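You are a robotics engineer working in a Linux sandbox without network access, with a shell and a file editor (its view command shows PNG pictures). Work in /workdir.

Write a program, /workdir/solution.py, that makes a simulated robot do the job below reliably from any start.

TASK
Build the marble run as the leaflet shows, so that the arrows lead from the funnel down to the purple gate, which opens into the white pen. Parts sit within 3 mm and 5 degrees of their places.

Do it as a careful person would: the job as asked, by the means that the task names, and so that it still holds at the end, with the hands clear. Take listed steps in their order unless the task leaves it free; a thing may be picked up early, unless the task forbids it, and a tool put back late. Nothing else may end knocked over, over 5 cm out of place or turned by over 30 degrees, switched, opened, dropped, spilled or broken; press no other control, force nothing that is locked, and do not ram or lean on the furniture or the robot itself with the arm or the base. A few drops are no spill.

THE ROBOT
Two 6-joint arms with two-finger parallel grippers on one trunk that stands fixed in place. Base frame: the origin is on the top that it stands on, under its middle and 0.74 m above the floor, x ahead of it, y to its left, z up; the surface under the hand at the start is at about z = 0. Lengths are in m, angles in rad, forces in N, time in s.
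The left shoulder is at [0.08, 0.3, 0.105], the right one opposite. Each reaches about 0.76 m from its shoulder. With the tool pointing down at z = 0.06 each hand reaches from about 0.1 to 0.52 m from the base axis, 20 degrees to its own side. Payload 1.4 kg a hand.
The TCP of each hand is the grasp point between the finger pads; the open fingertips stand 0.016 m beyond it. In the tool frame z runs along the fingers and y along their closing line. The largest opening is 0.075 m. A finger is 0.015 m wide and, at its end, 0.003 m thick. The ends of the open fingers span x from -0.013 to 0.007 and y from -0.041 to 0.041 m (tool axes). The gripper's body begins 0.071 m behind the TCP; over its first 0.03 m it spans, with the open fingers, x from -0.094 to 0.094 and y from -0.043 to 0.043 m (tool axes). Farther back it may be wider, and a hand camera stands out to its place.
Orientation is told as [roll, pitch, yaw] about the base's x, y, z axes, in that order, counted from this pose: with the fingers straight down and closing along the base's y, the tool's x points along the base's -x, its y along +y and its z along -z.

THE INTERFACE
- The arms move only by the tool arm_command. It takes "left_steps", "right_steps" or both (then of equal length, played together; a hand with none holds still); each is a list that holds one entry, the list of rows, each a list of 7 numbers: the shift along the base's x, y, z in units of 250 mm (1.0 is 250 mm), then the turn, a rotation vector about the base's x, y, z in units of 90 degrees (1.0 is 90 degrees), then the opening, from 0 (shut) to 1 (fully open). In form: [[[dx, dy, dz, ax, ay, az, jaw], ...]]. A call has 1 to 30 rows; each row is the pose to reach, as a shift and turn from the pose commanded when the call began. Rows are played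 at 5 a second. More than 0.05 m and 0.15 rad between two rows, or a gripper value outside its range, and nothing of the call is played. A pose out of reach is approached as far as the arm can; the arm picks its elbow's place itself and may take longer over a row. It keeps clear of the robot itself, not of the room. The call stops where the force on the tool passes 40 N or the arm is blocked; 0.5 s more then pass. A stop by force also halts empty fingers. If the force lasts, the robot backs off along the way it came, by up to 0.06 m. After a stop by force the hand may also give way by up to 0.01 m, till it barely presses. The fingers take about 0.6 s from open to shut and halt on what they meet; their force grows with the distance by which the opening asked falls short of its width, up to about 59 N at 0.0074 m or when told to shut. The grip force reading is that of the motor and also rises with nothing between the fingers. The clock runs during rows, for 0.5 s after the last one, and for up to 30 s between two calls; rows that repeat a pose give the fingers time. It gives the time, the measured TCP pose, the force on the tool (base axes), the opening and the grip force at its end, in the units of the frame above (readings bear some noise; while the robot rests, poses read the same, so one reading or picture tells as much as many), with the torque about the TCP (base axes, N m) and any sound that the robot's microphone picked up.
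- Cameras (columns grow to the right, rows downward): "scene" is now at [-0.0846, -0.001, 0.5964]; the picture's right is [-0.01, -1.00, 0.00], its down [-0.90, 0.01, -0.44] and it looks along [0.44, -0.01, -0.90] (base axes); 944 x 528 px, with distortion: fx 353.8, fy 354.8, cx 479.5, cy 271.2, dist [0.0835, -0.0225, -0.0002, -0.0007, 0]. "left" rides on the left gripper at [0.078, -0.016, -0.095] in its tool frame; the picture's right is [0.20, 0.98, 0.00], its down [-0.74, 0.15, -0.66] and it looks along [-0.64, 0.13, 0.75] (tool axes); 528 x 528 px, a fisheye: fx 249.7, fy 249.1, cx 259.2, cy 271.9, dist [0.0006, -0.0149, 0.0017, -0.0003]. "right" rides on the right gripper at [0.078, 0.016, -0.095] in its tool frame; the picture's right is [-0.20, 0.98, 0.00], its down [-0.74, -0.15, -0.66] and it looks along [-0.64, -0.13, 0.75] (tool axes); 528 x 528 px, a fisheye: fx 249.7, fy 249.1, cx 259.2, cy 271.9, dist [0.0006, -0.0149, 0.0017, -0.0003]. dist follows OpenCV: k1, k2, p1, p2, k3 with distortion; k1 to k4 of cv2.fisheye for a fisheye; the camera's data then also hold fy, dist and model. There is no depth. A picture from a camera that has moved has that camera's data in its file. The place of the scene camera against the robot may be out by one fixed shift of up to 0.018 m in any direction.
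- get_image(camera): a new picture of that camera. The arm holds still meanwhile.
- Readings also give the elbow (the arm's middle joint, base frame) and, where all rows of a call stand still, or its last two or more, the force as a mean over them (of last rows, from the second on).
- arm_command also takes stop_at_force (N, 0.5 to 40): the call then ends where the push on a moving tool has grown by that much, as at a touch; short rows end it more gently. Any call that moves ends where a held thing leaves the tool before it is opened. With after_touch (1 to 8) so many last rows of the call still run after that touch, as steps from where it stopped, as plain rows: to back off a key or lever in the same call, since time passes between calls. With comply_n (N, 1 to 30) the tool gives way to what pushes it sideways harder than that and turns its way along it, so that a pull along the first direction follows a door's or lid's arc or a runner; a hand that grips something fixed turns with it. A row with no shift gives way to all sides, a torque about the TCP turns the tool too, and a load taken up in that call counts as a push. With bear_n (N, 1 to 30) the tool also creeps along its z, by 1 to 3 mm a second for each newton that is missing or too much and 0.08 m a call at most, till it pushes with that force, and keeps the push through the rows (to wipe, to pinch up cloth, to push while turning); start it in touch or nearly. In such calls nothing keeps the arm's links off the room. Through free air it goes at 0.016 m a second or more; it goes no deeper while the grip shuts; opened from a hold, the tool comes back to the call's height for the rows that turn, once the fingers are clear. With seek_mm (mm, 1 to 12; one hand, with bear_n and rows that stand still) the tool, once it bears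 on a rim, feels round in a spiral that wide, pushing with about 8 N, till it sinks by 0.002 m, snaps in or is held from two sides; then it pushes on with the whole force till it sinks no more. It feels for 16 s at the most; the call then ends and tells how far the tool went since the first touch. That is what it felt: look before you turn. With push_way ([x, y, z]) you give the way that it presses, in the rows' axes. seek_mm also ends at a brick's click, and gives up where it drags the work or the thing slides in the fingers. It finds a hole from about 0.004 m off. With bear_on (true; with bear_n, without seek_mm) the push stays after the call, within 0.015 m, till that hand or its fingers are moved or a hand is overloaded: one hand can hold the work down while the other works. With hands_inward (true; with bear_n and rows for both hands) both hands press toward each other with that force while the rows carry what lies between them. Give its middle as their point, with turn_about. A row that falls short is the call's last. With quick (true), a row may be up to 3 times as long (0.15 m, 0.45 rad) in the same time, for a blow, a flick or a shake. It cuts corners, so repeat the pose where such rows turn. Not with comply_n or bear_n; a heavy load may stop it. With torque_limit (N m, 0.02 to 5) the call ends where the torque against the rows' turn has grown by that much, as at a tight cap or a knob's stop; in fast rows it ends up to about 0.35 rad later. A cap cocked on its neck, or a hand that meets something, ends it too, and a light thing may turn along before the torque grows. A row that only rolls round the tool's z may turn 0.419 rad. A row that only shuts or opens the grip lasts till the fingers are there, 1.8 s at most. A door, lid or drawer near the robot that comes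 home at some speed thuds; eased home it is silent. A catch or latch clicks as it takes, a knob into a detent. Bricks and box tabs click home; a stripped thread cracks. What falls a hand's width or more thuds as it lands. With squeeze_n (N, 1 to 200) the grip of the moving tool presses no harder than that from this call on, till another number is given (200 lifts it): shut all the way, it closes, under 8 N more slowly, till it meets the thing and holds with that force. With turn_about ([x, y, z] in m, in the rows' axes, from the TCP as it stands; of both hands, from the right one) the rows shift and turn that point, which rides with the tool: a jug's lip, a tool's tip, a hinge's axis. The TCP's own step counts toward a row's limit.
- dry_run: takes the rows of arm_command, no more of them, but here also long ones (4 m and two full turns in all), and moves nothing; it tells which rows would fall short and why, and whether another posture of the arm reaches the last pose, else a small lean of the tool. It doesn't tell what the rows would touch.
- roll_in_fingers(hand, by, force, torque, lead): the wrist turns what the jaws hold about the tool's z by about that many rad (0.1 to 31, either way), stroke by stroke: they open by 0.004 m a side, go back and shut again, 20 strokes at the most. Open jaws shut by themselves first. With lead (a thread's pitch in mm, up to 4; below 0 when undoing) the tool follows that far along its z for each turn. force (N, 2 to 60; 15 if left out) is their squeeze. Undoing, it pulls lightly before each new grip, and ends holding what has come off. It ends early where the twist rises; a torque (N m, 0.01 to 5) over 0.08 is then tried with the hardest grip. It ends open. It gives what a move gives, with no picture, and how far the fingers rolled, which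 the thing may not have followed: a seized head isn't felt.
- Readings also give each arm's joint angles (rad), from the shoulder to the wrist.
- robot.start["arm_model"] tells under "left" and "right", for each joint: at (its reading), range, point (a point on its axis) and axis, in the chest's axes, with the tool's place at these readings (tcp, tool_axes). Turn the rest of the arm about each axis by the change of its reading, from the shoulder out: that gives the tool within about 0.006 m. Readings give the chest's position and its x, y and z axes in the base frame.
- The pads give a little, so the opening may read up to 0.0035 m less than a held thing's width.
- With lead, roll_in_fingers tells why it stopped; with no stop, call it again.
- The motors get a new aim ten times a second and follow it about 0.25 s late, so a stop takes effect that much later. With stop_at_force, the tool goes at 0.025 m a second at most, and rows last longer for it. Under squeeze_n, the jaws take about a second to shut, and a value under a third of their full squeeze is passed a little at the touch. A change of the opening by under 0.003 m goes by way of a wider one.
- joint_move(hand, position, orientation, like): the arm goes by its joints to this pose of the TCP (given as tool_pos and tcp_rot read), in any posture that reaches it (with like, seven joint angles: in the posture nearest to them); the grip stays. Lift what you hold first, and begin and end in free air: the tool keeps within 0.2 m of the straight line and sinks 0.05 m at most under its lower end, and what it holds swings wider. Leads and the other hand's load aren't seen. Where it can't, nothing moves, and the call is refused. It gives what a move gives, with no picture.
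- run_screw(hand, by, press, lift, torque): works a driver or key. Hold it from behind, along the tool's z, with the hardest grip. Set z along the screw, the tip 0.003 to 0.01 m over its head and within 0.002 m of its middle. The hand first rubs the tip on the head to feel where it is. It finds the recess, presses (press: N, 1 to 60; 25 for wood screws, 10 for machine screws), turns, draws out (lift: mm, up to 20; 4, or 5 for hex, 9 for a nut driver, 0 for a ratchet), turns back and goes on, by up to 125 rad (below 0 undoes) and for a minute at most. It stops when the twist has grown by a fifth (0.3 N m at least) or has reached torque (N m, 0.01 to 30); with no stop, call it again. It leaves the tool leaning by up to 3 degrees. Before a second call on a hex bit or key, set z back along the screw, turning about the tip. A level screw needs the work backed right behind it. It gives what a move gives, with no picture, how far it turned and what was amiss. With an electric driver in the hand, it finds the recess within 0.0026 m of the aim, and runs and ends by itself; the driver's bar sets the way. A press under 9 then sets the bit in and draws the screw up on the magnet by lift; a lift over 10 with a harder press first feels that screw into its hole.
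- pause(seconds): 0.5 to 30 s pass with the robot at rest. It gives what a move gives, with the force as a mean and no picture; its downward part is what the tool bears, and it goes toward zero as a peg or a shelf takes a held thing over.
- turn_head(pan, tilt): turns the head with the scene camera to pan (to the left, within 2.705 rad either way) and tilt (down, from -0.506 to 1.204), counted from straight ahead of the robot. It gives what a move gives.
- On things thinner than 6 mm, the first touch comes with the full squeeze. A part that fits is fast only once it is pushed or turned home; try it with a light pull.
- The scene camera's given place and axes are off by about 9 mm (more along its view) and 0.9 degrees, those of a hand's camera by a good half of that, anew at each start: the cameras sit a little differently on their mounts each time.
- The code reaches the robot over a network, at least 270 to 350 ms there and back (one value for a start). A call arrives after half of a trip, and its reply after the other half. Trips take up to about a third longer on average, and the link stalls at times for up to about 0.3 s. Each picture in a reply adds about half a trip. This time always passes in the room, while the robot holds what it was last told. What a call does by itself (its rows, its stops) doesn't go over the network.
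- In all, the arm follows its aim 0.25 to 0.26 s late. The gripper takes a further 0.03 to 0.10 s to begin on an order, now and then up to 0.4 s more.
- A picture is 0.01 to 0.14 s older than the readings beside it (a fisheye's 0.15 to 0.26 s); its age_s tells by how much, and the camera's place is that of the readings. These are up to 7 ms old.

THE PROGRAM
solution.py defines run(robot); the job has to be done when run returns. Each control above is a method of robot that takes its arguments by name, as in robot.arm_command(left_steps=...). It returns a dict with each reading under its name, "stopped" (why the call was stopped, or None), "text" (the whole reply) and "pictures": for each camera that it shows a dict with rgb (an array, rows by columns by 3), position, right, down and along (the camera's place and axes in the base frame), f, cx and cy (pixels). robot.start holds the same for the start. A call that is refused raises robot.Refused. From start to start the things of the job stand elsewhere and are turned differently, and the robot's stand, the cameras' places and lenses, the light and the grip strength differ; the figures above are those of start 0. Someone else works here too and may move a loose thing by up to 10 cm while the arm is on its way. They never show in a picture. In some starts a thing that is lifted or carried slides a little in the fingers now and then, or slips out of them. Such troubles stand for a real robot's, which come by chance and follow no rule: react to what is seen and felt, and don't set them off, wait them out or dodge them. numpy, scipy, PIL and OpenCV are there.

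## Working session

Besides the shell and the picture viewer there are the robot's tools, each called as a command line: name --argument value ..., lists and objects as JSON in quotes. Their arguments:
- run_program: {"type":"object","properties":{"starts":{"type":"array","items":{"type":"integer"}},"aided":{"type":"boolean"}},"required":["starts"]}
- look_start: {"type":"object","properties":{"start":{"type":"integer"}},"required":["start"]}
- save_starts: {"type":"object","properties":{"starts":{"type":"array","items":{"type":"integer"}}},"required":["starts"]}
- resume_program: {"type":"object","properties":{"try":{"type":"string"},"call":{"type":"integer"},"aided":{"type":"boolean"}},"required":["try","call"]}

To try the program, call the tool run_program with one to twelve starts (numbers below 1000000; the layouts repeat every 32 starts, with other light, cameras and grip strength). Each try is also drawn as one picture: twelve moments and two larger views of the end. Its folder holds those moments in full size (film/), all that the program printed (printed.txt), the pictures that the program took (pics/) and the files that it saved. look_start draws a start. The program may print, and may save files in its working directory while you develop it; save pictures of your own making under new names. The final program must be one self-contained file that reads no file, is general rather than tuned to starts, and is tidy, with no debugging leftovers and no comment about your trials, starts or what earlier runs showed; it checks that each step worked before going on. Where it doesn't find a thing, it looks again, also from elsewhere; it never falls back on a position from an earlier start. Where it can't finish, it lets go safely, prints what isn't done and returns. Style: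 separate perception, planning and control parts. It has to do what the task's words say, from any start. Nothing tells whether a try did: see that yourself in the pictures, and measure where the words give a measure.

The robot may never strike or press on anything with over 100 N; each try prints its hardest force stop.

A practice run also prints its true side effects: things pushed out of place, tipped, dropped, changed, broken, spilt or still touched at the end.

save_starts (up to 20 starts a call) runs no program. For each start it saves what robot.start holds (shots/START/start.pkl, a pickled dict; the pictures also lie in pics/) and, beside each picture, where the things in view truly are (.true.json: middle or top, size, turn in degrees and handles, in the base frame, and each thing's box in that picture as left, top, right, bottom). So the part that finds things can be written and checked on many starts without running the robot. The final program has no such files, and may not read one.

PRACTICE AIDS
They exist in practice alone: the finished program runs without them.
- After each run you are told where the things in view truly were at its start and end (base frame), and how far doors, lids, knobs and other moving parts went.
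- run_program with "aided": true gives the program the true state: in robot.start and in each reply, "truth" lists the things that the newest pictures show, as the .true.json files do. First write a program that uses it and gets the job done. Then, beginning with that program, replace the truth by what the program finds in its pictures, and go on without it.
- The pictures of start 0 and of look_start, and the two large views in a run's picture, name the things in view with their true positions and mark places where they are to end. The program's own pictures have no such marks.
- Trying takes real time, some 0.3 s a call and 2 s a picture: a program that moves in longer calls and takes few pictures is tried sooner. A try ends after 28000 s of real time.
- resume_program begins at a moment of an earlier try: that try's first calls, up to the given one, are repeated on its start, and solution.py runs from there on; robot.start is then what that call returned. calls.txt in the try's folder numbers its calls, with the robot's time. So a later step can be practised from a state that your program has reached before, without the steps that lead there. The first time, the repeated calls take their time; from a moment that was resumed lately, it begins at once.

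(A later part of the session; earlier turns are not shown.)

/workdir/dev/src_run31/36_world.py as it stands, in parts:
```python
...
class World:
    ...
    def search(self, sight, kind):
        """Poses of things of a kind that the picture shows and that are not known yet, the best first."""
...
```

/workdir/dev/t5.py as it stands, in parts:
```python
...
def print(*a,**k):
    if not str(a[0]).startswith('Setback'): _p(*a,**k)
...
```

View /workdir/v/a.jpg

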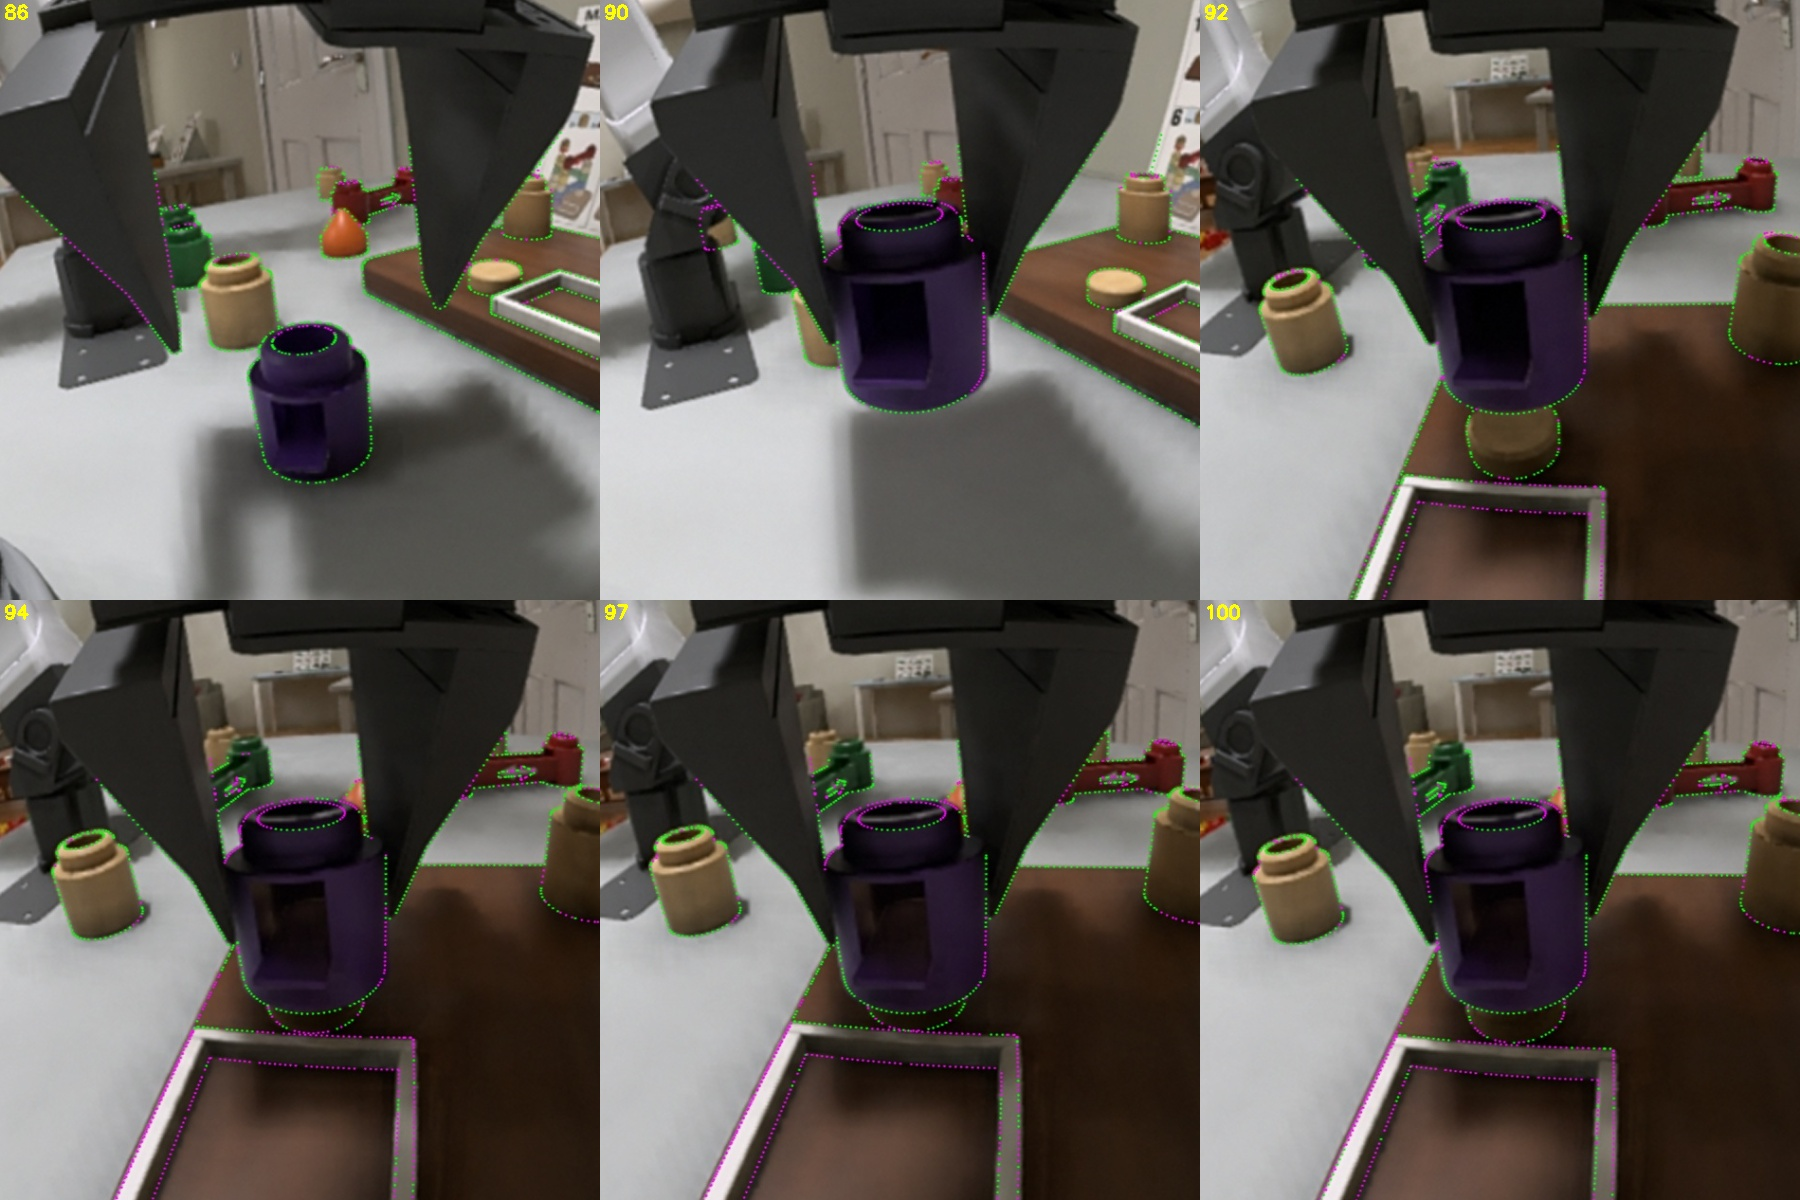

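```bash
cd /workdir/dev; python3 - <<'E'
import cv2,numpy as np
ims=[]
for n in (90,92,97):
    im=cv2.imread(f'/workdir/v/r{n}.jpg');print(im.shape)
    c=im[390:690,410:650];ims.append(cv2.resize(c,None,fx=2.6,fy=2.6,interpolation=cv2.INTER_CUBIC))
cv2.imwrite('/workdir/v/a.jpg',np.hstack(ims))
E
cat replay.py; cat src/30_picture.py
```

```text
(1056, 1056, 3)
(1056, 1056, 3)
(1056, 1056, 3)
"""replay.py RUN [first last] [-d]: runs the current code on a try's recorded replies."""
from lib import *
class End(BaseException): pass
def load(run):
    a=str(run).split('_');d=glob.glob(f'/workdir/runs/{int(a[0]):03d}_'+('start'+a[1] if a[1:] else '*'))[0];f=open(d+'/log.pkl','rb');L=[]
    while True:
        try: L.append(pickle.load(f))
        except Exception: break
    return d,L
class Fake:
    class Refused(Exception): pass
    def __init__(s,run):
        s.d,s.L=load(run);s.i=0;s.files=sorted((f for f in glob.glob(s.d+'/pics/*.png') if '/000_' not in f),key=lambda f:int(f.split('/')[-1].split('_')[0]))
        s.start=s.L[0][2];s.truth=s.start.get('truth')
        for c,p in s.start['pictures'].items(): p['rgb']=cv2.imread(f'{s.d}/pics/000_{c}.png')[...,::-1]
    def __getattr__(s,name):
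        def call(**k):
            s.i+=1
            if s.i>=len(s.L): raise End('log ends')
            n,kk,o=s.L[s.i]
            if n!=name or k.get('camera')!=kk.get('camera'): raise End(f'diverges at {s.i}: {name} vs {n}')
            if 'refused' in o: raise s.Refused(o['refused'])
            if n=='get_image': o=dict(o);o['pictures']={k['camera']:dict(o['pictures'][k['camera']],rgb=cv2.imread(s.files.pop(0))[...,::-1])}
            s.truth=o.get('truth',s.truth);s.out=o
            return o
        return call
def errors(w,truth,things):
    out=[]
    for t in things:
        c=[x for x in truth or [] if NAMES.get(x['name']) is t.kind]
        if not c or t.kind is LEAFLET: continue
        mid=carry(t.pose,t.kind.shape.middle[None])[0];x=min(c,key=lambda x:length(mid-x['centre']));d=(mid-x['centre'])/MM
        if length(d)<40: out.append((t,d,wrap(yaw_of(t.pose)-x['yaw']*DEG)/DEG))
    return out
if __name__=='__main__':
    a=[x for x in sys.argv[1:] if x[0]!='-'];r=Fake(a[0]);lo,hi=(int(a[1]),int(a[2])) if len(a)>2 else (0,9999);job=Job(r);w=job.world
    fit=World.fit
    def fit2(self,sight):
        if r.i>hi: raise End('done')
        t0=time.time();fit(self,sight)
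        if r.i>=lo:
            cam=[k for k,v in w.cameras.items() if v is sight.camera][0];who=sys._getframe(2).f_code.co_name
            E=errors(w,r.truth,[t for t in w.things if sight.shown.get(t,0)>12])
            near=sorted([t for t in sight.shown if sight.shown[t]>12],key=lambda t:length(t.pose[:3,3]-(sight.camera.parent.pose if cam!='scene' else sight.camera.pose)[:3,3]))
            e={t:(d,y) for t,d,y in E}
            txt=' '.join(f"{t.kind.name[:3]}:{sight.support[t]:.2f}"+(f"{e[t][0].round(1)}"+(f"{e[t][1]:.0f}" if not t.kind.round else '') if t in e else '') for t in near[:2 if cam!='scene' else 0])
            weak=' '.join(f"{t.kind.name[:3]}:{sight.support[t]:.2f}" for t in near[2 if cam!='scene' else 0:] if sight.support[t]<.55)
            print(r.i,cam[0],who[:9],txt,'| n',len(near),'err',np.mean([d for _,d,_ in E],0).round(1) if E else '',('weak '+weak) if weak else '')
            if '-d' in sys.argv: cv2.imwrite(f'/workdir/v/r{r.i}.jpg',draw(w,sight,2))
        return sight
    World.fit=fit2
    jh=World.judge_heading
    def jh2(self,s,t):
        m=jh(self,s,t)
        if r.i>=lo: print('   heading',t.kind.name,round(m),t.heading_known,(t.doubt[5]/DEG).round(1))
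        return m
    World.judge_heading=jh2
    try: job.run()
    except End as e: print(e)
    except Setback as e: print('Setback',r.i,e)
# ======================================================================================
# Perception: pictures
# ======================================================================================

# Hue in degrees (rising, then falling flank) and saturation (rising, then falling flank).
COLOUR_RANGE = {
    "red": (-20, -10, 10, 14, 0.25, 0.40, 2.0, 3.0),
    "orange": (10, 14, 25, 28, 0.52, 0.64, 2.0, 3.0),
    "brown": (8, 13, 26, 30, 0.16, 0.27, 0.66, 0.76),
    "tan": (25, 29, 38, 41, 0.22, 0.33, 0.80, 1.10),
    "yellow": (35, 39, 50, 58, 0.42, 0.58, 2.0, 3.0),
    "green": (80, 100, 150, 170, 0.18, 0.32, 2.0, 3.0),
    "blue": (195, 210, 240, 249, 0.18, 0.32, 2.0, 3.0),
    "purple": (243, 252, 285, 300, 0.18, 0.32, 2.0, 3.0),
}
ANY_EDGE = 0.15  # the worth of a nearby edge whose colours do not suit, as under glare
FISHEYE_RIM = 1.05
GAMMA = 2.2


def likeness(colour, rgb):
    """How well white-balanced values (the table is 1) match a named colour, from 0 to 1."""
    hsv = cv2.cvtColor(np.ascontiguousarray(rgb, np.float32).reshape(-1, 1, 3), cv2.COLOR_RGB2HSV)
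    hue, saturation, value = np.moveaxis(hsv.reshape(rgb.shape), -1, 0)
    if colour in COLOUR_RANGE:
        h0, h1, h2, h3, s0, s1, s2, s3 = COLOUR_RANGE[colour]
        hue = (hue + 40) % 360 - 40
        return (ramp(hue, h0, h1) * ramp(hue, h3, h2) * ramp(saturation, s0, s1) * ramp(saturation, s3, s2)
                * ramp(value, 0.04, 0.10))
    if colour == "black":
        return ramp(value, 0.75, 0.55) * ramp(saturation * value, 0.22, 0.12)
    return ramp(saturation, 0.42, 0.26) * ramp(value, 0.25, 0.45)


class Picture:
    """A picture with its lens; pose is the camera's pose as reported."""

    def __init__(self, data):
        self.rgb = data["rgb"].astype(np.float32)
        self.light = None
        self.height, self.width = self.rgb.shape[:2]
        self.focal = np.array([data["f"], data["fy"]])
        self.centre = np.array([data["cx"], data["cy"]])
        self.dist = np.asarray(data["dist"], float)
        self.fisheye = data["model"] == "fisheye"
        axes = np.column_stack([data["right"], data["down"], data["along"]])
        self.pose = frame(Rotation.from_matrix(axes).as_matrix(), data["position"])
        self._maps = {}

    def balance(self, white):
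        self.rgb = self.rgb / np.float32(white)
        self.light = self.rgb ** GAMMA

    def project(self, points):
        """Pixels of points given in the camera's axes."""
        x, y, z = np.moveaxis(points, -1, 0)
        if self.fisheye:
            rho = np.hypot(x, y) + 1e-12
            theta = np.arctan2(rho, z)
            scale = theta * np.polyval(np.r_[self.dist[::-1], 1], theta * theta) / rho
            x, y = x * scale, y * scale
        else:
            k1, k2, p1, p2, k3 = self.dist
            x, y = x / np.maximum(z, 1e-3), y / np.maximum(z, 1e-3)
            r2 = np.minimum(x * x + y * y, 3.2)
            scale = 1 + r2 * (k1 + r2 * (k2 + r2 * k3))
            x, y = (x * scale + 2 * p1 * x * y + p2 * (r2 + 2 * x * x),
                    y * scale + 2 * p2 * x * y + p1 * (r2 + 2 * y * y))
        return np.stack([x, y], -1) * self.focal + self.centre

    def slopes(self, points):
        """Derivatives (n x 2 x 3) of the pixels by the points."""
        steps = 1e-6 * np.eye(3)
        return np.swapaxes(self.project(points[:, None] + steps) - self.project(points)[:, None], 1, 2) / 1e-6

    def shows(self, points, margin=3):
        pixels = self.project(points)
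        inside = (pixels > margin).all(-1) & (pixels < np.array([self.width, self.height]) - 1 - margin).all(-1)
        rim = FISHEYE_RIM - margin / self.focal[0] if self.fisheye else 1.1
        return inside & (points[..., 2] > np.cos(rim) * length(points))

    def sample(self, pixels, layer=None):
        """The picture, or a layer of its size, at pixels (any shape, then 2)."""
        layer = self.rgb if layer is None else layer
        flat = pixels.reshape(-1, 2).astype(np.float32)
        rows = np.pad(flat, ((0, -len(flat) % 1024 or 1024), (0, 0))).reshape(-1, 1024, 2)
        values = cv2.remap(layer, rows, None, cv2.INTER_LINEAR, borderMode=cv2.BORDER_REPLICATE)
        return values.reshape(-1, *layer.shape[2:])[:len(flat)].reshape(pixels.shape[:-1] + layer.shape[2:])

    def colour_map(self, colour):
        if colour not in self._maps:
            self._maps[colour] = likeness(colour, cv2.GaussianBlur(self.rgb, (0, 0), 0.7)).astype(np.float32)
        return self._maps[colour]


def table_grey(values):
    """The table's colour, from values (n x 3) of which most show the table."""
    top = values.max(1)
    values = values[(top - values.min(1) <= 0.25 * top) & (top >= 0.45 * np.percentile(top, 90))]
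    if len(values) < 20:
        return None
    low, high = np.percentile(values.sum(1), [40, 90])
    return np.median(values[(values.sum(1) >= low) & (values.sum(1) <= high)], 0)


def cast(bodies, rays):
    """Distance, colour and body index of what the rays of a camera meet first.

    bodies: (shape, pose in the camera's axes).
    """
    depth, colour, owner = np.full(len(rays), np.inf), np.zeros(len(rays), int), np.full(len(rays), -1)
    for index, (shape, pose) in enumerate(bodies):
        middle = pose[:3, :3] @ shape.middle + pose[:3, 3]
        along = rays @ middle
        near = np.flatnonzero((middle @ middle - along ** 2 < shape.reach ** 2) & (along > -shape.reach))
        if len(near):
            distance, met = shape.cast(inverse(pose)[:3, 3], rays[near] @ pose[:3, :3])
            first = distance < depth[near]
            depth[near[first]], colour[near[first]], owner[near[first]] = distance[first], met[first], index
    return depth, colour, owner


@dataclass
class Outline:
    """Points on the colour borders that a set of bodies should show."""
    body: np.ndarray      # index of the body
    point: np.ndarray     # in that body's axes
    normal: np.ndarray    # in the picture, from the inner to the outer colour
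    inner: np.ndarray
    outer: np.ndarray

    def __getitem__(self, keep):
        return Outline(*(column[keep] for column in vars(self).values()))

    def __len__(self):
        return len(self.body)

    def seen_from(self, poses):
        """The points in the camera's axes, for the bodies' poses in those axes."""
        poses = np.asarray(poses)[self.body]
        return np.einsum("nij,nj->ni", poses[:, :3, :3], self.point) + poses[:, :3, 3]


def outline(picture, bodies, wanted, spacing=3.0):
    """The visible colour borders of the wanted bodies, a point about every spacing pixels."""
    found = [(np.zeros(0, int), np.zeros((0, 3)), np.zeros((0, 3)), np.zeros((0, 3)))]
    for index in wanted:
        shape, pose = bodies[index]
        eye = inverse(pose)[:3, 3]
        points, tangents = shape.edges(eye)
        share = np.minimum(1, EDGE_SPACING * picture.focal[0] / length(points - eye) / spacing)
        keep = np.diff(np.floor(np.cumsum(share)), prepend=0) > 0
        found.append((np.full(keep.sum(), index), points[keep], carry(pose, points[keep]),
                      tangents[keep] @ pose[:3, :3].T))
    body, point, spot, tangent = (np.concatenate(column) for column in zip(*found))
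    keep = picture.shows(spot) & (length(np.cross(unit(spot), tangent)) > 0.2)
    keep[keep] = cast(bodies, unit(spot[keep]))[0] > length(spot[keep]) - 0.3 * MM
    body, point, spot, tangent = body[keep], point[keep], spot[keep], tangent[keep]
    across = unit(np.cross(spot, tangent))
    sides = np.concatenate([unit(unit(spot) + sign * 4e-4 * across) for sign in (-1, 1)])
    depth, colour, owner = (column.reshape(2, -1) for column in cast(bodies, sides))
    own = np.where(owner == body, np.abs(depth - length(spot)), np.inf)
    inner = np.where(own.max(0) < 3 * MM, colour.argmax(0), own.argmin(0))
    rows = np.arange(len(body))
    slopes = picture.slopes(spot)
    along = unit(np.einsum("nij,nj->ni", slopes, tangent))
    normal = np.c_[-along[:, 1], along[:, 0]]
    normal *= (np.sign(np.einsum("ni,nij,nj->n", normal, slopes, across)) * (1 - 2 * inner))[:, None]
    result = Outline(body, point, normal, colour[inner, rows], colour[1 - inner, rows])
    return result[(own.min(0) < 6 * MM) & (result.inner != result.outer)]


def border_match(inner, outer, inside, outside):
    """How well the values on the two sides of a border suit the colours expected there."""
    brighter = (outside.sum(-1) - inside.sum(-1)) / (outside.sum(-1) + inside.sum(-1) + 0.05)
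    if inner == "hole":
        return likeness(outer, outside) * ramp(brighter, 0.04, 0.16)
    if inner == "black":
        return likeness(inner, inside) * ramp(brighter, 0.05, 0.25)
    if inner in ("white", "cream") and outer in COLOUR_RANGE:
        return likeness(inner, inside) * likeness(outer, outside)
    if inner in ("white", "cream"):
        return likeness(inner, inside)
    own = likeness(inner, inside)
    return own * ramp(own - likeness(inner, outside), 0.1, 0.7)


def border_matches(borders, inside, outside):
    """border_match for each border point; the values' first axis runs over these points."""
    match = np.zeros(inside.shape[:-1])
    for inner, outer in set(zip(borders.inner, borders.outer)):
        rows = (borders.inner == inner) & (borders.outer == outer)
        match[rows] = border_match(COLOURS[inner], COLOURS[outer], inside[rows], outside[rows])
    return match


def find_edges(picture, borders, pixels, spans):
    """Looks along each normal, spans pixels either way; gives the edge's offset and quality."""
    widest = int(np.ceil(spans.max()))
    steps = np.arange(-widest - 5, widest + 6)
    light = picture.sample(pixels[:, None] + steps[:, None] * borders.normal[:, None], picture.light)
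    profile, grey = light ** (1 / GAMMA), light.mean(-1, keepdims=True)
    tones = np.concatenate([0.6 * grey, light - grey], -1)

    def at(values, shift):
        return values[:, 5 + shift:len(steps) - 5 + shift]

    before, here, after = (length(at(tones, shift + 1) - at(tones, shift - 1)) for shift in (-1, 0, 1))
    contrast = here / GAMMA / (0.02 + at(grey, -2) + at(grey, 2))[..., 0]
    away = at(steps[None], 0) / spans[:, None]
    near, deep = (border_matches(borders, at(profile, -depth), at(profile, 2)) for depth in (2, 5))
    match = np.maximum(np.maximum(near, 0.7 * deep), ANY_EDGE * (spans[:, None] < 4))
    quality = match * ramp(contrast, 0.008, 0.04) * ((here >= before) & (here > after) & (np.abs(away) <= 1))
    rows, best = np.arange(len(pixels)), (quality * np.sqrt(contrast) * np.exp(-0.5 * away ** 2)).argmax(1)
    before, here, after = before[rows, best], here[rows, best], after[rows, best]
    fine = 0.5 * (after - before) / np.maximum(2 * here - before - after, 1e-6)
    return best - widest + np.clip(fine, -0.5, 0.5), quality[rows, best]
```

View /workdir/v/a.jpg

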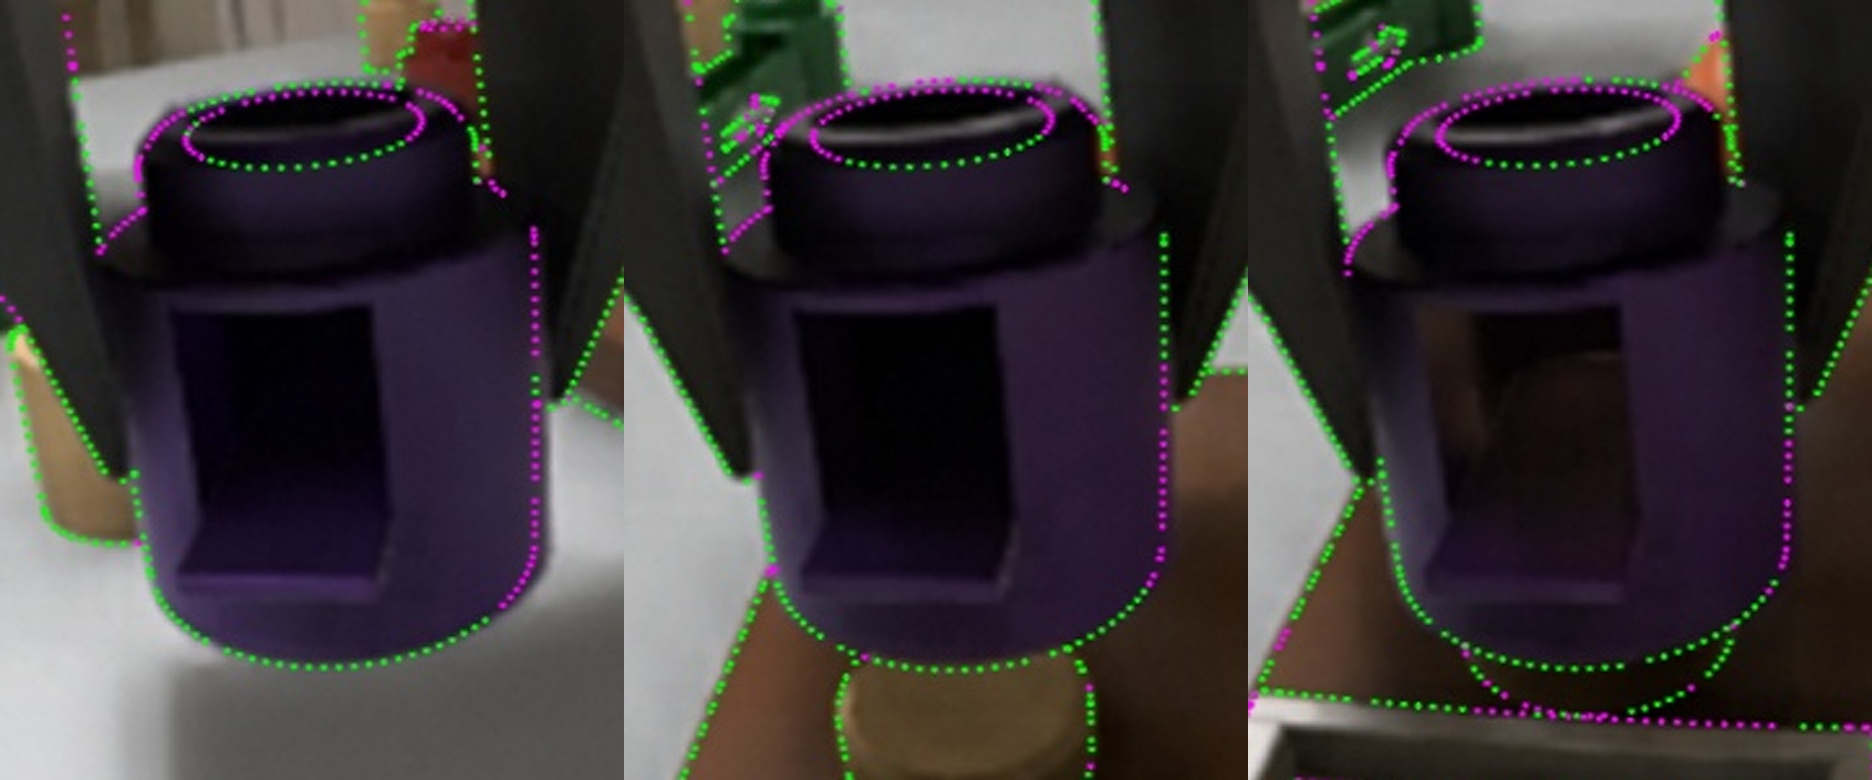

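```bash
cd /workdir/dev; ps aux | grep t5 | head -3; python3 - <<'E'
import re,glob,collections
S=collections.defaultdict(list)
for f in glob.glob('/tmp/t*.txt'):
    kind=None
    for l in open(f,errors='ignore'):
        m=re.match(r'\d+ MOVE (\w+) (\w+).* tilt (-?\d+)',l)
        if m: kind,tilt=m.group(2),int(m.group(3))
        m=re.search(r'check_load/(take|bring) (\w+):([\d.]+)/',l)
        if m and kind and m.group(2)==kind[:3]: S[kind if kind in('gate','tube','roof','funnel') else 'chute',tilt].append(float(m.group(3)))
import numpy as np
for k in sorted(S): print(k,len(S[k]),'mean %.2f min %.2f'%(np.mean(S[k]),min(S[k])))
E
cat src/50_plan.py
```

```text
agent    10632  0.0  0.0   4320  2636 ?        S    11:35   0:00 grep t5
('chute', -10) 8 mean 0.85 min 0.77
('chute', 0) 10 mean 0.88 min 0.81
('chute', 10) 34 mean 0.88 min 0.79
('chute', 20) 16 mean 0.87 min 0.78
('chute', 30) 44 mean 0.89 min 0.76
('chute', 40) 32 mean 0.83 min 0.64
('chute', 45) 9 mean 0.86 min 0.76
('funnel', 40) 4 mean 0.83 min 0.79
('funnel', 45) 10 mean 0.93 min 0.90
('funnel', 50) 8 mean 0.90 min 0.80
('gate', -20) 6 mean 0.79 min 0.70
('gate', 0) 8 mean 0.83 min 0.73
('gate', 10) 16 mean 0.81 min 0.65
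('gate', 20) 7 mean 0.67 min 0.59
('gate', 30) 13 mean 0.57 min 0.44
('gate', 60) 2 mean 0.88 min 0.83
('roof', 0) 2 mean 0.96 min 0.96
('roof', 10) 4 mean 0.98 min 0.96
('roof', 40) 37 mean 0.90 min 0.69
('roof', 45) 8 mean 0.84 min 0.75
('tube', -40) 2 mean 0.94 min 0.90
('tube', -30) 2 mean 0.86 min 0.85
('tube', -20) 2 mean 0.76 min 0.72
('tube', -10) 2 mean 0.85 min 0.83
('tube', 0) 6 mean 0.85 min 0.79
('tube', 10) 42 mean 0.82 min 0.72
('tube', 20) 59 mean 0.76 min 0.50
('tube', 30) 32 mean 0.79 min 0.73
('tube', 40) 21 mean 0.80 min 0.48
('tube', 45) 6 mean 0.90 min 0.85
('tube', 60) 2 mean 0.86 min 0.82
('tube', 90) 16 mean 0.91 min 0.87
# ======================================================================================
# Planning
# ======================================================================================

TILTS = np.arange(-50, 61, 10) * DEG  # about the closing line; positive lowers the camera
FLAT_TILTS = np.r_[70:181:10, -170:-59:10] * DEG  # for parts that lie, and for far slots high up
AROUND = np.arange(24) * 15 * DEG


def grasp_pose(yaw, tilt, height, along=0.0):
    """A hand pose in a thing's axes, with the pads' middle on the thing's middle line."""
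    return upright(along, 0, height, yaw) @ frame(axis_turn(1, -np.asarray(tilt))) @ frame(place=(0, 0, PAD))


def tip_depth(tilt):
    """How far the fingertips' lower corner lies under the pads' middle."""
    return 9.8 * MM * np.cos(tilt) + 6.2 * MM * abs(np.sin(tilt))


@dataclass(frozen=True)
class Way:
    """How a hand comes to a part and leaves it."""
    spare: float        # opening beyond the part's width
    back: float         # straight run along the hand's axis
    table_lift: float   # straight rise of the part over the table
    tower_lift: float   # and over its slot
    cost: float

    def opening(self, width):
        return min(width + self.spare, FULL_OPENING)

    def entry(self, hold):
        return hold @ frame(place=(0, 0, self.back))

    def lift(self, on_tower):
        return (self.tower_lift if on_tower else self.table_lift) * UP


WAYS = (Way(30 * MM, 60 * MM, 55 * MM, 34 * MM, 0.0), Way(30 * MM, 28 * MM, 15 * MM, 19 * MM, 1.5),
        Way(14 * MM, 28 * MM, 15 * MM, 19 * MM, 3.0))


@dataclass
class Grasps:
    """Ways to hold a kind of part. Those in one row differ only by a turn that the part does not show."""
    poses: np.ndarray
    widths: np.ndarray
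    costs: np.ndarray
    makeshift: np.ndarray  # at the very top: from any side, but less good for pressing the part home

    @classmethod
    def of(cls, kind):
        if kind.round:
            firm = [(AROUND, 0, 0)]
        elif len(kind.sockets) == 2:
            firm = [([yaw], along * MM, abs(along) / 30) for yaw in (0, np.pi) for along in (0, -18, 18)]
        else:
            firm = [([(yaw + aside) * DEG], 0, 0.7 * (yaw == 0) + (aside / 45) ** 2)
                    for yaw in (0, 180) for aside in (-40, -20, 0, 20, 40)]
        rows = [(grasp_pose(np.array(yaws), tilt, kind.grip_height, along), kind.grip_width, cost, False, tilt)
                for yaws, along, cost in firm for tilt in (*TILTS, 45 * DEG, *FLAT_TILTS)]
        rows += [(grasp_pose(yaws, tilt, kind.top_grip_floor + tip_depth(tilt), along),
                  kind.top_grip_width, 3.0, True, tilt)
                 for yaws in ([AROUND] if kind.round else AROUND[:, None]) for along in kind.sockets
                 for tilt in (*TILTS, *FLAT_TILTS[:3])]
        part = Room([(kind.blocks, np.eye(4))])
        rows = [row for row in rows if cls.fits(part, row[0][0], row[1])]
        poses, widths, costs, makeshift, tilts = map(np.array, zip(*rows))
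        return cls(poses, widths, costs + 1.5 * (tilts - 15 * DEG) ** 2, makeshift)

    @staticmethod
    def fits(part, pose, width):
        """Whether a hand at that pose touches the part with nothing but its pads, even if it is a little off."""
        fingers = finger_balls(width)
        balls = np.r_[HAND_BALLS, [NOMINAL_CAMERA_BALL], fingers[fingers[:, 0] > 50 * MM]]
        skin = np.concatenate([carry(pose, finger.points[::2] + [0, side * (width / 2 + MM), 0])
                               for side, finger in FINGERS.items()])
        skin = np.concatenate([skin + error * np.cross(pose[:3, 1], UP) - 1.5 * MM * UP for error in (-5 * MM, 5 * MM)])
        return part.gaps(carry(pose, balls[:, :3]), balls[:, 3]).min() > 5 * MM and part.gaps(skin).min() > -MM / 2

    def __getitem__(self, rows):
        return Grasps(*(column[rows] for column in vars(self).values()))


@dataclass
class Move:
    """One carry: a hand takes a thing with a grasp and sets it down at goal, in a slot or on the table.

    With no goal, any free place on the table will do.
    """
    hand: Hand
    thing: Thing
    grasp: np.ndarray
    width: float
    goal: np.ndarray
    slot: Slot
    cost: float


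def by_cost(move):
    return move.cost


def cheapest(moves):
    return min((move for move in moves if np.isfinite(move.cost)), key=by_cost, default=None)


class Planner:
    RELAY_COST = 3.0      # of setting a part down and taking it anew
    MAKESHIFT_COST = 7.0  # of seating a part with a makeshift grasp
    PERCH_COST = 12.0     # of using the tower to set a part down in passing
    STILL_FALLEN_COST = 9.0  # of a carry after which a part still lies
    SHUT_IN_COST = 6.0    # a part that will cost more to take is moved while that is easy
    LEEWAY = 0.8          # the share of the reserves that a plan may use up if there is no other
    LYING_LEANS = np.array([90, 112, 135]) * DEG
    PATH_MARGINS = (28 * MM, 16 * MM, 8 * MM)
    LEVERS = np.array([0.45, 0.45, 0.35, 0.25, 0.2, 0.12])  # travel of the hand per rad of each joint

    def __init__(self, world):
        self.world = world
        self.grasps = {kind: Grasps.of(kind) for kind in PARTS.values()}
        self.keep_out = {name: Room([([block], np.eye(4)) for block in keep_out(SIDE[name])]) for name in HANDS}
        self.failures = []  # hand and pose of grasps that did not work
        self.outlooks = {}  # part: where it was, and what it will cost to take it there when its last slot is due

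    def room(self, hand, *but, storeys=0):
        """What a hand must keep clear of, with the other arm parked, and with so many storeys taken as built."""
        room = Room([(thing.kind.blocks, thing.pose) for thing in self.world.things
                     if thing not in but and not isinstance(thing.parent, Hand)]
                    + [(slot.kind.blocks, self.world.place_of(slot))
                       for slot in self.world.slots if slot.storey < storeys])
        for block in ROBOT_BLOCKS:
            room.add([block])
        for other in self.world.hands.values():
            if other is not hand:
                room.add([(x, y, 0, 0, r, z - r, z + r) for x, y, z, r in other.balls(PARKED, FULL_OPENING) / MM])
                room.add([(80, 300 * SIDE[other.name], 0, 0, 45, 60, 250)])
        return room

    def clearance(self, hand, joints, opening, room, load=None, table_allowance=0.0):
        """The least gap to the room, the table, the walls at its sides, the upper arm and the keep-out.

        Fingertips that are clear of the table count as farther from it by table_allowance.
        """
        balls = hand.balls(joints, opening, load)
        centres, radii = balls[..., :3], balls[..., 3]
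        (right, left), heights = self.world.table_y, centres[..., 2] - radii
        gaps = np.minimum.reduce([room.gaps(centres, radii), centres[..., 1] - radii - right,
                                  left + 0.15 - centres[..., 1] - radii,
                                  heights + table_allowance * (radii < 6 * MM) * (heights > MM)])
        shoulder, elbow = (hand.links(joints)[..., joint, None, :3, 3] for joint in (1, 2))
        reach, way = centres[..., len(ARM_BALLS):, :] - shoulder, elbow - shoulder
        share = np.clip((reach * way).sum(-1) / (way * way).sum(-1), 0, 1)
        own = length(reach - share[..., None] * way) - radii[..., len(ARM_BALLS):] - UPPER_ARM_RADIUS
        fingers = finger_balls(opening)
        barred = self.keep_out[hand.name].gaps(carry(hand.read_pose(joints), fingers[:, :3]), fingers[:, 3])
        return np.minimum.reduce([gaps.min(-1), own.min(-1), barred.min(-1) + 2 * MM])

    @staticmethod
    def posture_cost(joints, leeway=0.0):
        """Grows near the joints' limits, at full stretch and with a wrist bent aside; inf beyond."""
        margin = np.minimum(joints - JOINT_LOW, JOINT_HIGH - joints).min(-1)
        elbow, aside, roll = joints[..., 2], joints[..., 4], joints[..., 5]
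        cost = (2.5 * ramp(margin, 0.25, 0.05) ** 2 + 3 * ramp(elbow, -0.6, -1.15) ** 2
                + 0.8 * aside ** 2 + 0.08 * roll ** 2)
        within = ((margin > 0.06 - 0.04 * leeway) & (elbow > -1.15 - 0.08 * leeway)
                  & (np.abs(aside) < 1.1 + 0.1 * leeway))
        return np.where(within, cost, np.inf)

    def _rate_way(self, hand, holds, width, way, on_tower, room, leeway):
        entries = way.entry(holds)
        joints = hand.solve(np.stack([holds, (holds + entries) / 2, entries, shifted(holds, way.lift(on_tower))]))
        costs = self.posture_cost(joints, leeway).max(0) + way.cost
        usable = np.isfinite(costs)
        if usable.any():
            gaps = self.clearance(hand, joints[:, usable], way.opening(width), room, table_allowance=13 * MM).min(0)
            costs[usable] += np.where(gaps > (2 - 2.5 * leeway) * MM, 5 * ramp(gaps, 18 * MM, 2 * MM) ** 2, np.inf)
        return costs

    def rate(self, hand, holds, width, on_tower, room, leeway=0.0):
        """The cost of each hand pose as a place to take or leave a part, and the best of the WAYS there.

        Plans keep some reserve to the limits; a leeway of 1 gives it up.
        """
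        costs, ways = np.full(holds.shape[:-2], np.inf), np.zeros(holds.shape[:-2], int)
        least = np.where(lean_of(holds) < 85 * DEG, self.posture_cost(hand.solve(holds), leeway), np.inf)
        for index, way in enumerate(WAYS):
            worth = least + way.cost < costs
            if worth.any():
                trial = self._rate_way(hand, holds[worth], width, way, on_tower, room, leeway)
                ways[worth] = np.where(trial < costs[worth], index, ways[worth])
                costs[worth] = np.minimum(trial, costs[worth])
        for failed in (pose for failed_hand, pose in self.failures if failed_hand is hand):
            alike = ramp(np.abs(holds[..., :3, :3] - failed[:3, :3]).max((-1, -2)), 1.0, 0.0)
            costs += (length(holds[..., :3, 3] - failed[:3, 3]) < 25 * MM) * (0.7 + 2.0 * alike)
        return costs, ways

    def best_hold(self, hand, thing, holds, width, on_tower):
        """Of some hand poses at a part, the best with its way, or None; the first is preferred."""
        costs, ways = self.rate(hand, holds, width, on_tower, self.room(hand, thing), leeway=1.0)
        best = (costs + 0.4 * (np.arange(len(costs)) > 0)).argmin()
        return (holds[best], WAYS[ways[best]]) if np.isfinite(costs[best]) else None

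    def _stations(self, thing, grasps, poses, leeway, room_of=None, storeys=0):
        """Costs (part's poses, hands, rows, columns) of holding a part with these grasps at these poses."""
        costs = np.full((len(poses), len(HANDS), *grasps.poses.shape[:2]), np.inf)
        on_tower = poses[:, 2, 3] > FIRST_FOOT / 2
        for side, hand in enumerate(self.world.hands.values()):
            room = self.room(hand, *(room_of or [thing]), storeys=storeys)
            for width, high in itertools.product(set(grasps.widths), set(on_tower)):
                rows, places = np.flatnonzero(grasps.widths == width), np.flatnonzero(on_tower == high)
                for batch in np.array_split(places, 1 + len(places) * len(rows) * costs.shape[3] // 6000):
                    holds = poses[batch, None, None] @ grasps.poses[rows]
                    costs[batch[:, None], side, rows] = self.rate(hand, holds, width, high, room, leeway)[0]
        return costs + grasps.costs[:, None] / 2

    def _free_spots(self, thing, count):
        """Poses on the table, clear of everything else, where a part may be set down in passing."""
        kind, (right, left), random = thing.kind, self.world.table_y, np.random.default_rng(len(self.failures))
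        x, y, turn = np.array(list(itertools.product(
            np.arange(0.12, 0.5, 0.04), np.arange(max(right + 0.12, -0.6), min(left - 0.12, 0.6), 0.04),
            [0] if kind.round else AROUND[::2]))).T
        spots = upright(x, y, 0, random.choice(AROUND, len(x)) if kind.round else turn)
        skin = kind.shape.points[::len(kind.shape.points) // 40]
        gaps = self.room(self.world.hands["left"], thing).gaps(carry(spots, skin)).min(1)
        costs = 2 * ramp(gaps, 45 * MM, 15 * MM)
        order = np.argsort(costs + 2.5 * np.abs(y) + random.uniform(0, 1, len(spots)))
        order = order[gaps[order] > 15 * MM][:count]
        return spots[order], costs[order]

    def _move(self, thing, grasps, take, leave, goals, slots, further):
        """The best carry, from the costs of taking, of leaving at each goal and of what follows there."""
        total = take.min(-1) + leave.min(-1) + further[:, None, None]
        goal, side, row = np.unravel_index(total.argmin(), total.shape)
        grasp = grasps.poses[row, take[side, row].argmin()]
        end = goals[goal] @ grasps.poses[row, leave[goal, side, row].argmin()] @ inverse(grasp)
        return Move(self.world.hands[HANDS[side]], thing, grasp, grasps.widths[row], end, slots[goal], total.min())

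    def _ends(self, thing, slot, leeway):
        grasps, goal = self.grasps[thing.kind], self.world.place_of(slot)
        take, leave = self._stations(thing, grasps, np.array([thing.pose, goal]), leeway)
        return grasps, goal, take, leave + self.MAKESHIFT_COST * grasps.makeshift[:, None]

    def _direct(self, thing, slot, leeway):
        grasps, goal, take, leave = self._ends(thing, slot, leeway)
        return self._move(thing, grasps, take, leave[None], [goal], [slot], np.zeros(1))

    def _relayed(self, thing, slot, perches, leeway):
        """The best carry to a spot from which the part gets to the slot in one or two more.

        Perches are free spigots: there the hand can lie flatter than on the table.
        """
        grasps, _, take, leave = self._ends(thing, slot, leeway)
        jitter, rows = np.random.default_rng(0).uniform(0, 2, len(grasps.costs)), set(np.argsort(grasps.costs)[:6])
        for costs in (*take.min(-1), *leave.min(-1)):
            rows |= {row for row in np.argsort(costs + jitter)[:20] if np.isfinite(costs[row])}
        rows = sorted(rows)
        grasps, take, leave = grasps[rows], take[:, rows], leave[:, rows]
        spots, costs = self._free_spots(thing, 50 if thing.kind.round else 220)
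        slots = [None] * len(spots) + perches
        spots = np.array([*spots, *(self.world.place_of(perch) for perch in perches)])
        costs = self.RELAY_COST + np.r_[costs, [self.PERCH_COST] * len(perches)]
        at_spots = self._stations(thing, grasps, spots, leeway)
        between = at_spots.min(-1)
        at_once = costs + (between + leave.min(-1)).min((1, 2))
        onward = np.minimum(leave.min(-1), (between + at_once[:, None, None]).min(0))
        return self._move(thing, grasps, take, at_spots, spots, slots, costs + (between + onward).min((1, 2)))

    def _pickups(self, thing, poses, leeway):
        """Costs of taking a part at these poses to stand it on the table; a hold from the side won't right it."""
        grasps = self.grasps[thing.kind]
        slant = lean_of(grasps.poses) - thing.kind.righting_lean
        awkward = ramp(slant, 20 * DEG, 50 * DEG) + self.STILL_FALLEN_COST * np.digitize(slant, (50 * DEG, 120 * DEG))
        fallen = thing.kind.lies(poses)[:, None, None, None]
        return self._stations(thing, grasps, poses, leeway) + grasps.costs[:, None] / 2 + fallen * awkward

    def _removal(self, thing, leeway):
        """The best way to pick a part up that is only to be set down upright on a free place."""
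        grasps, take = self.grasps[thing.kind], self._pickups(thing, thing.pose[None], leeway)[0]
        side, row, column = np.unravel_index(take.argmin(), take.shape)
        hand = self.world.hands[HANDS[side]]
        return Move(hand, thing, grasps.poses[row, column], grasps.widths[row], None, None, take.min())

    def _clearings(self, thing, leeway):
        """Carries that take away a loose neighbour, if the part can be grasped without its neighbours."""
        grasps, loose = self.grasps[thing.kind], self.world.loose_parts()
        take = self._stations(thing, grasps, thing.pose[None], leeway, loose)[0]
        side, row, column = np.unravel_index(take.argmin(), take.shape)
        if np.isinf(take.min()):
            return []
        hand = self.world.hands[HANDS[side]]
        balls = hand.balls(hand.solve(thing.pose @ grasps.poses[row, column]), FULL_OPENING)
        return [self._removal(other, leeway) for other in loose if other is not thing
                and Room([(other.kind.blocks, other.pose)]).gaps(balls[:, :3], balls[:, 3]).min() < 10 * MM]

    def _endangered(self, loose):
        """Parts that are easy to take now but that the growing tower would shut in."""
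        for thing in loose:
            if thing not in self.outlooks or length(thing.pose[:3, 3] - self.outlooks[thing][0]) > 15 * MM:
                due = max(slot.storey for slot in self.world.slots if slot.kind is thing.kind)
                costs = self._stations(thing, self.grasps[thing.kind], thing.pose[None], 0.0, loose, due + 1)
                self.outlooks[thing] = thing.pose[:3, 3], costs.min()
        return [thing for thing in loose if self.outlooks[thing][1] > self.SHUT_IN_COST
                and self._removal(thing, self.LEEWAY).cost < min(self.outlooks[thing][1], 20) - self.RELAY_COST]

    def _toward(self, slot, things, perches, leeway):
        """The best carry of one of these things toward a slot, or None."""
        fallen = [thing for thing in things if thing.fallen]
        things = [thing for thing in things if not thing.fallen]
        moves = [self._removal(thing, leeway) for thing in fallen]
        moves += [self._direct(thing, slot, leeway) for thing in things]
        if min(map(by_cost, moves), default=0) > self.RELAY_COST + 2.5:
            easiest = sorted(things, key=lambda thing: self._removal(thing, leeway).cost)[:2]
            moves += [self._relayed(thing, slot, perches, leeway) for thing in easiest]
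        return cheapest(moves)

    def _next(self, slots, leeway):
        world, loose = self.world, self.world.loose_parts()
        ahead = Room([(slot.kind.blocks, world.place_of(slot)) for slot in slots])
        in_the_way = [thing for thing in loose if ahead.gaps(carry(thing.pose, thing.kind.shape.points)).min() < 8 * MM]
        in_the_way, moves = in_the_way or self._endangered(loose)[:1], []
        for slot in slots:
            perches = [Slot(slot.kind, other.storey, other.pegs) for other in slots if not in_the_way
                       and other is not slot and other.storey and len(other.pegs) == len(slot.pegs) == 1]
            things = [thing for thing in in_the_way or loose if thing.kind is slot.kind]
            moves += filter(None, [self._toward(slot, things, perches, leeway)])
        if in_the_way:
            return (cheapest(moves if len(in_the_way) == 1 else [])
                    or cheapest(self._removal(thing, leeway) for thing in in_the_way))
        return cheapest(move for move in moves if move.slot not in (None, *slots)) or cheapest(moves)

    def next_move(self, slots):
        """The best carry toward filling one of the slots, or None. One that needs a perch goes first."""
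        wanted = [thing for thing in self.world.loose_parts() if thing.kind in [slot.kind for slot in slots]]
        for leeway in (0.0, self.LEEWAY):
            if move := (self._next(slots, leeway)
                        or cheapest(move for thing in wanted for move in self._clearings(thing, leeway))):
                return move
        return None

    def unloading(self, hand, thing):
        """The carry that sets a held part down on the table, or None.

        If the hold does not allow it upright, it is set down so that it tips upright, or else on its side.
        """
        kind, grasp, width = thing.kind, inverse(thing.local), hand.width + PAD_GIVE
        room = self.room(hand, thing, storeys=len(DESIGN))
        spots, spot_costs = self._free_spots(thing, 400)
        rolls = axis_turn(2, AROUND if len(kind.sockets) == 1 else (0, np.pi))
        leans = (0, 0.6 * kind.righting_lean, kind.righting_lean, *self.LYING_LEANS)
        for turns in [axis_turn(0, lean) @ rolls for lean in leans] + [thing.local[None, :3, :3]]:
            rests = np.array([kind.resting(turn) for turn in turns])
            rests = rests[lean_of(rests @ grasp) < 62 * DEG]
            goals = spots[:, None] @ rests[::1 if kind.round else 1 + len(rests) // 6]
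            costs = spot_costs[:, None] + self.rate(hand, goals @ grasp, width, False, room, 0.5)[0]
            costs += 0.4 * np.nan_to_num(length(hand.solve(goals @ grasp) - hand.joints))
            if np.isfinite(costs).any():
                best = np.argsort(costs, None)[:min(30, np.isfinite(costs).sum())]
                goals, costs = goals.reshape(-1, 4, 4)[best], costs.ravel()[best]
                if kind.lies(goals[0]):
                    costs = costs + np.minimum(self._pickups(thing, goals, 0.0).min((1, 2, 3)), 50)
                return Move(hand, thing, grasp, width, goals[costs.argmin()], None, costs.min())
        return None

    def vantage(self, hand, point, distance, margin, shunned):
        """Joints from which the hand's camera sees a point, if possible not from the shunned places; or None."""
        yaw, tilt, back, aside = np.array(list(itertools.product(
            AROUND, np.arange(-40, 61, 10) * DEG, distance * np.array([1, 1.4, 2, 3]), (0, -1, 1)))).T
        standoff = upright(-0.15 * back, aside * (0.07 + 0.4 * back), back)
        poses = frame(place=point) @ grasp_pose(yaw, tilt, 0.0) @ standoff
        joints = hand.solve(poses)
        costs = self.posture_cost(joints) + back / distance + (tilt + 10 * DEG) ** 2 + 1.5 * np.abs(aside)
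        usable = np.isfinite(costs)
        gaps = self.clearance(hand, joints[usable], FULL_OPENING, self.room(hand))
        costs[usable] += np.where(gaps > margin, 0, np.inf)
        sides = unit((poses @ hand.camera.local)[:, :3, 3] - point)
        for eye in shunned:
            costs += 4 * ramp(length(sides - unit(eye - point)), 0.8, 0.0)
        return joints[costs.argmin()] if np.isfinite(costs.min()) else None

    def route(self, hand, goal, opening, load=None):
        """Rows of joints that lead the arm to goal clear of everything; or None."""
        room = self.room(hand, load)
        ends = np.array([hand.joints, goal])
        end_gaps, end_places = self.clearance(hand, ends, opening, room, load), hand.links(ends)[:, -1, :3, 3]

        def leg(start, end):
            joints = np.linspace(start, end, 2 + int(np.abs(end - start) @ self.LEVERS / 0.008))
            from_ends = length(hand.links(joints)[:, -1, None, :3, 3] - end_places)
            return joints, self.clearance(hand, joints, opening, room, load), (end_gaps + 0.15 * from_ends).min(1)

        nodes = self._waypoints(hand, ends)
        nodes = np.r_[ends, nodes[self.clearance(hand, nodes, opening, room, load) > np.minimum(end_gaps.min(), 0.02)]]
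        legs = {}
        for margin in self.PATH_MARGINS:
            lengths = length((nodes[:, None] - nodes) * self.LEVERS) + 0.05
            for _ in range(700):
                previous = dijkstra(lengths, indices=1, return_predecessors=True)[1]
                if previous[0] < 0:
                    break
                path = [0]
                while path[-1] != 1:
                    path.append(previous[path[-1]])
                for pair in zip(path, path[1:]):
                    if pair not in legs:
                        legs[pair] = leg(*nodes[list(pair)])
                    _, gaps, at_hand = legs[pair]
                    if (gaps < np.minimum(margin, at_hand) - 3 * MM).any():
                        lengths[pair] = lengths[pair[::-1]] = 0
                        break
                else:
                    return np.concatenate([self._paced(hand, *legs[pair][:2]) for pair in zip(path, path[1:])])
        return None

    def _waypoints(self, hand, ends):
        """Postures above the two ends, beside them, between them and scattered about."""
        poses = hand.links(ends)[:, -1]
        raised = [hand.solve(shifted(poses, height * UP)) for height in (0.04, 0.09, 0.16)]
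        raised += [hand.solve(poses @ frame(place=(0, 0, back))) for back in (0.05, 0.11)]
        raised += [ends + share * (PARKED - ends) * [0, 1, 1, 1, 1, 0] for share in (0.15, 0.3, 0.55, 1.0)]
        random = np.random.default_rng(0)
        between = ends[0] + random.uniform(0, 1, (50, 1)) * (ends[1] - ends[0])
        between += random.uniform(0, 0.7, (50, 1)) * (PARKED - between) * [0, 1, 1, 1, 1, 0]
        between += random.normal(0, 0.15, (50, 6))
        swung = [postures + [swing, 0, 0, 0, 0, 0]
                 for postures in (ends, raised[0], raised[-1]) for swing in (-0.5, -0.2, 0.2, 0.5)]
        nodes = np.concatenate(raised + swung + [np.mean(raised, 1), between, [PARKED]])
        return nodes[np.minimum(nodes - JOINT_LOW, JOINT_HIGH - nodes).min(1) > 0.03]

    def _paced(self, hand, joints, gaps):
        """Thins a leg out to rows: short ones near things and at its ends, where the lagging arm cuts corners."""
        poses = hand.links(joints)[:, -1]
        travel = length(np.diff(carry(poses, MM * np.array([[0, 0, 0], [-90, 0, 90], [90, 0, 90]])), axis=0)).max(1)
        turn = Rotation.from_matrix(poses[1:, :3, :3] @ np.swapaxes(poses[:-1, :3, :3], 1, 2)).magnitude()
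        done = np.cumsum(travel)
        stride = np.minimum(0.010 + 0.6 * np.maximum(gaps[1:], 0), 0.016 + 0.7 * np.minimum(done, done[-1] - done))
        time = np.r_[0, np.cumsum(np.maximum(travel / np.minimum(stride, 0.044), turn / 0.13) + 1e-9)]
        shares = np.interp(np.linspace(0, time[-1], 2 + int(time[-1]))[1:], time, np.linspace(0, 1, len(joints)))
        return joints[0] + shares[:, None] * (joints[-1] - joints[0])
```

```bash
cd /workdir/dev; pkill -f t5.py; (SRC=src_run31 python3 t5.py 31_141 68 76 -d -l > /tmp/a.txt &  SRC=src_run31 python3 t5.py 31_142 123 129 -d -l > /tmp/b.txt; wait); cat /tmp/a.txt /tmp/b.txt; python3 - <<'E'
import cv2,numpy as np
ims=[]
for n in (69,71,124,128):
    im=cv2.imread(f'/workdir/v/r{n}.jpg')
    c=im[390:720,410:650];ims.append(cv2.resize(c,None,fx=2,fy=2,interpolation=cv2.INTER_CUBIC))
cv2.imwrite('/workdir/v/a.jpg',np.hstack(ims))
E
```

```text
69   look check_load/take gat:0.72/184 red:0.92/263
71   look check_load/bring gat:0.46/172 boa:0.92/201
71 SETBACK the gate is not in the fingers as it should be
Setback: the gate is not in the fingers as it should be.
75   look check_load/bring gat:0.46/176 red:0.91/126
end 
57 SETBACK the right arm stopped short: out of reach
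Setback: the right arm stopped short: out of reach.
124   look check_load/take tub:0.50/173 red:0.93/232
124 SETBACK the tube is not in the fingers as it should be
Setback: the tube is not in the fingers as it should be.
128   look check_load/bring tub:0.76/169 gat:0.94/32
end 
```

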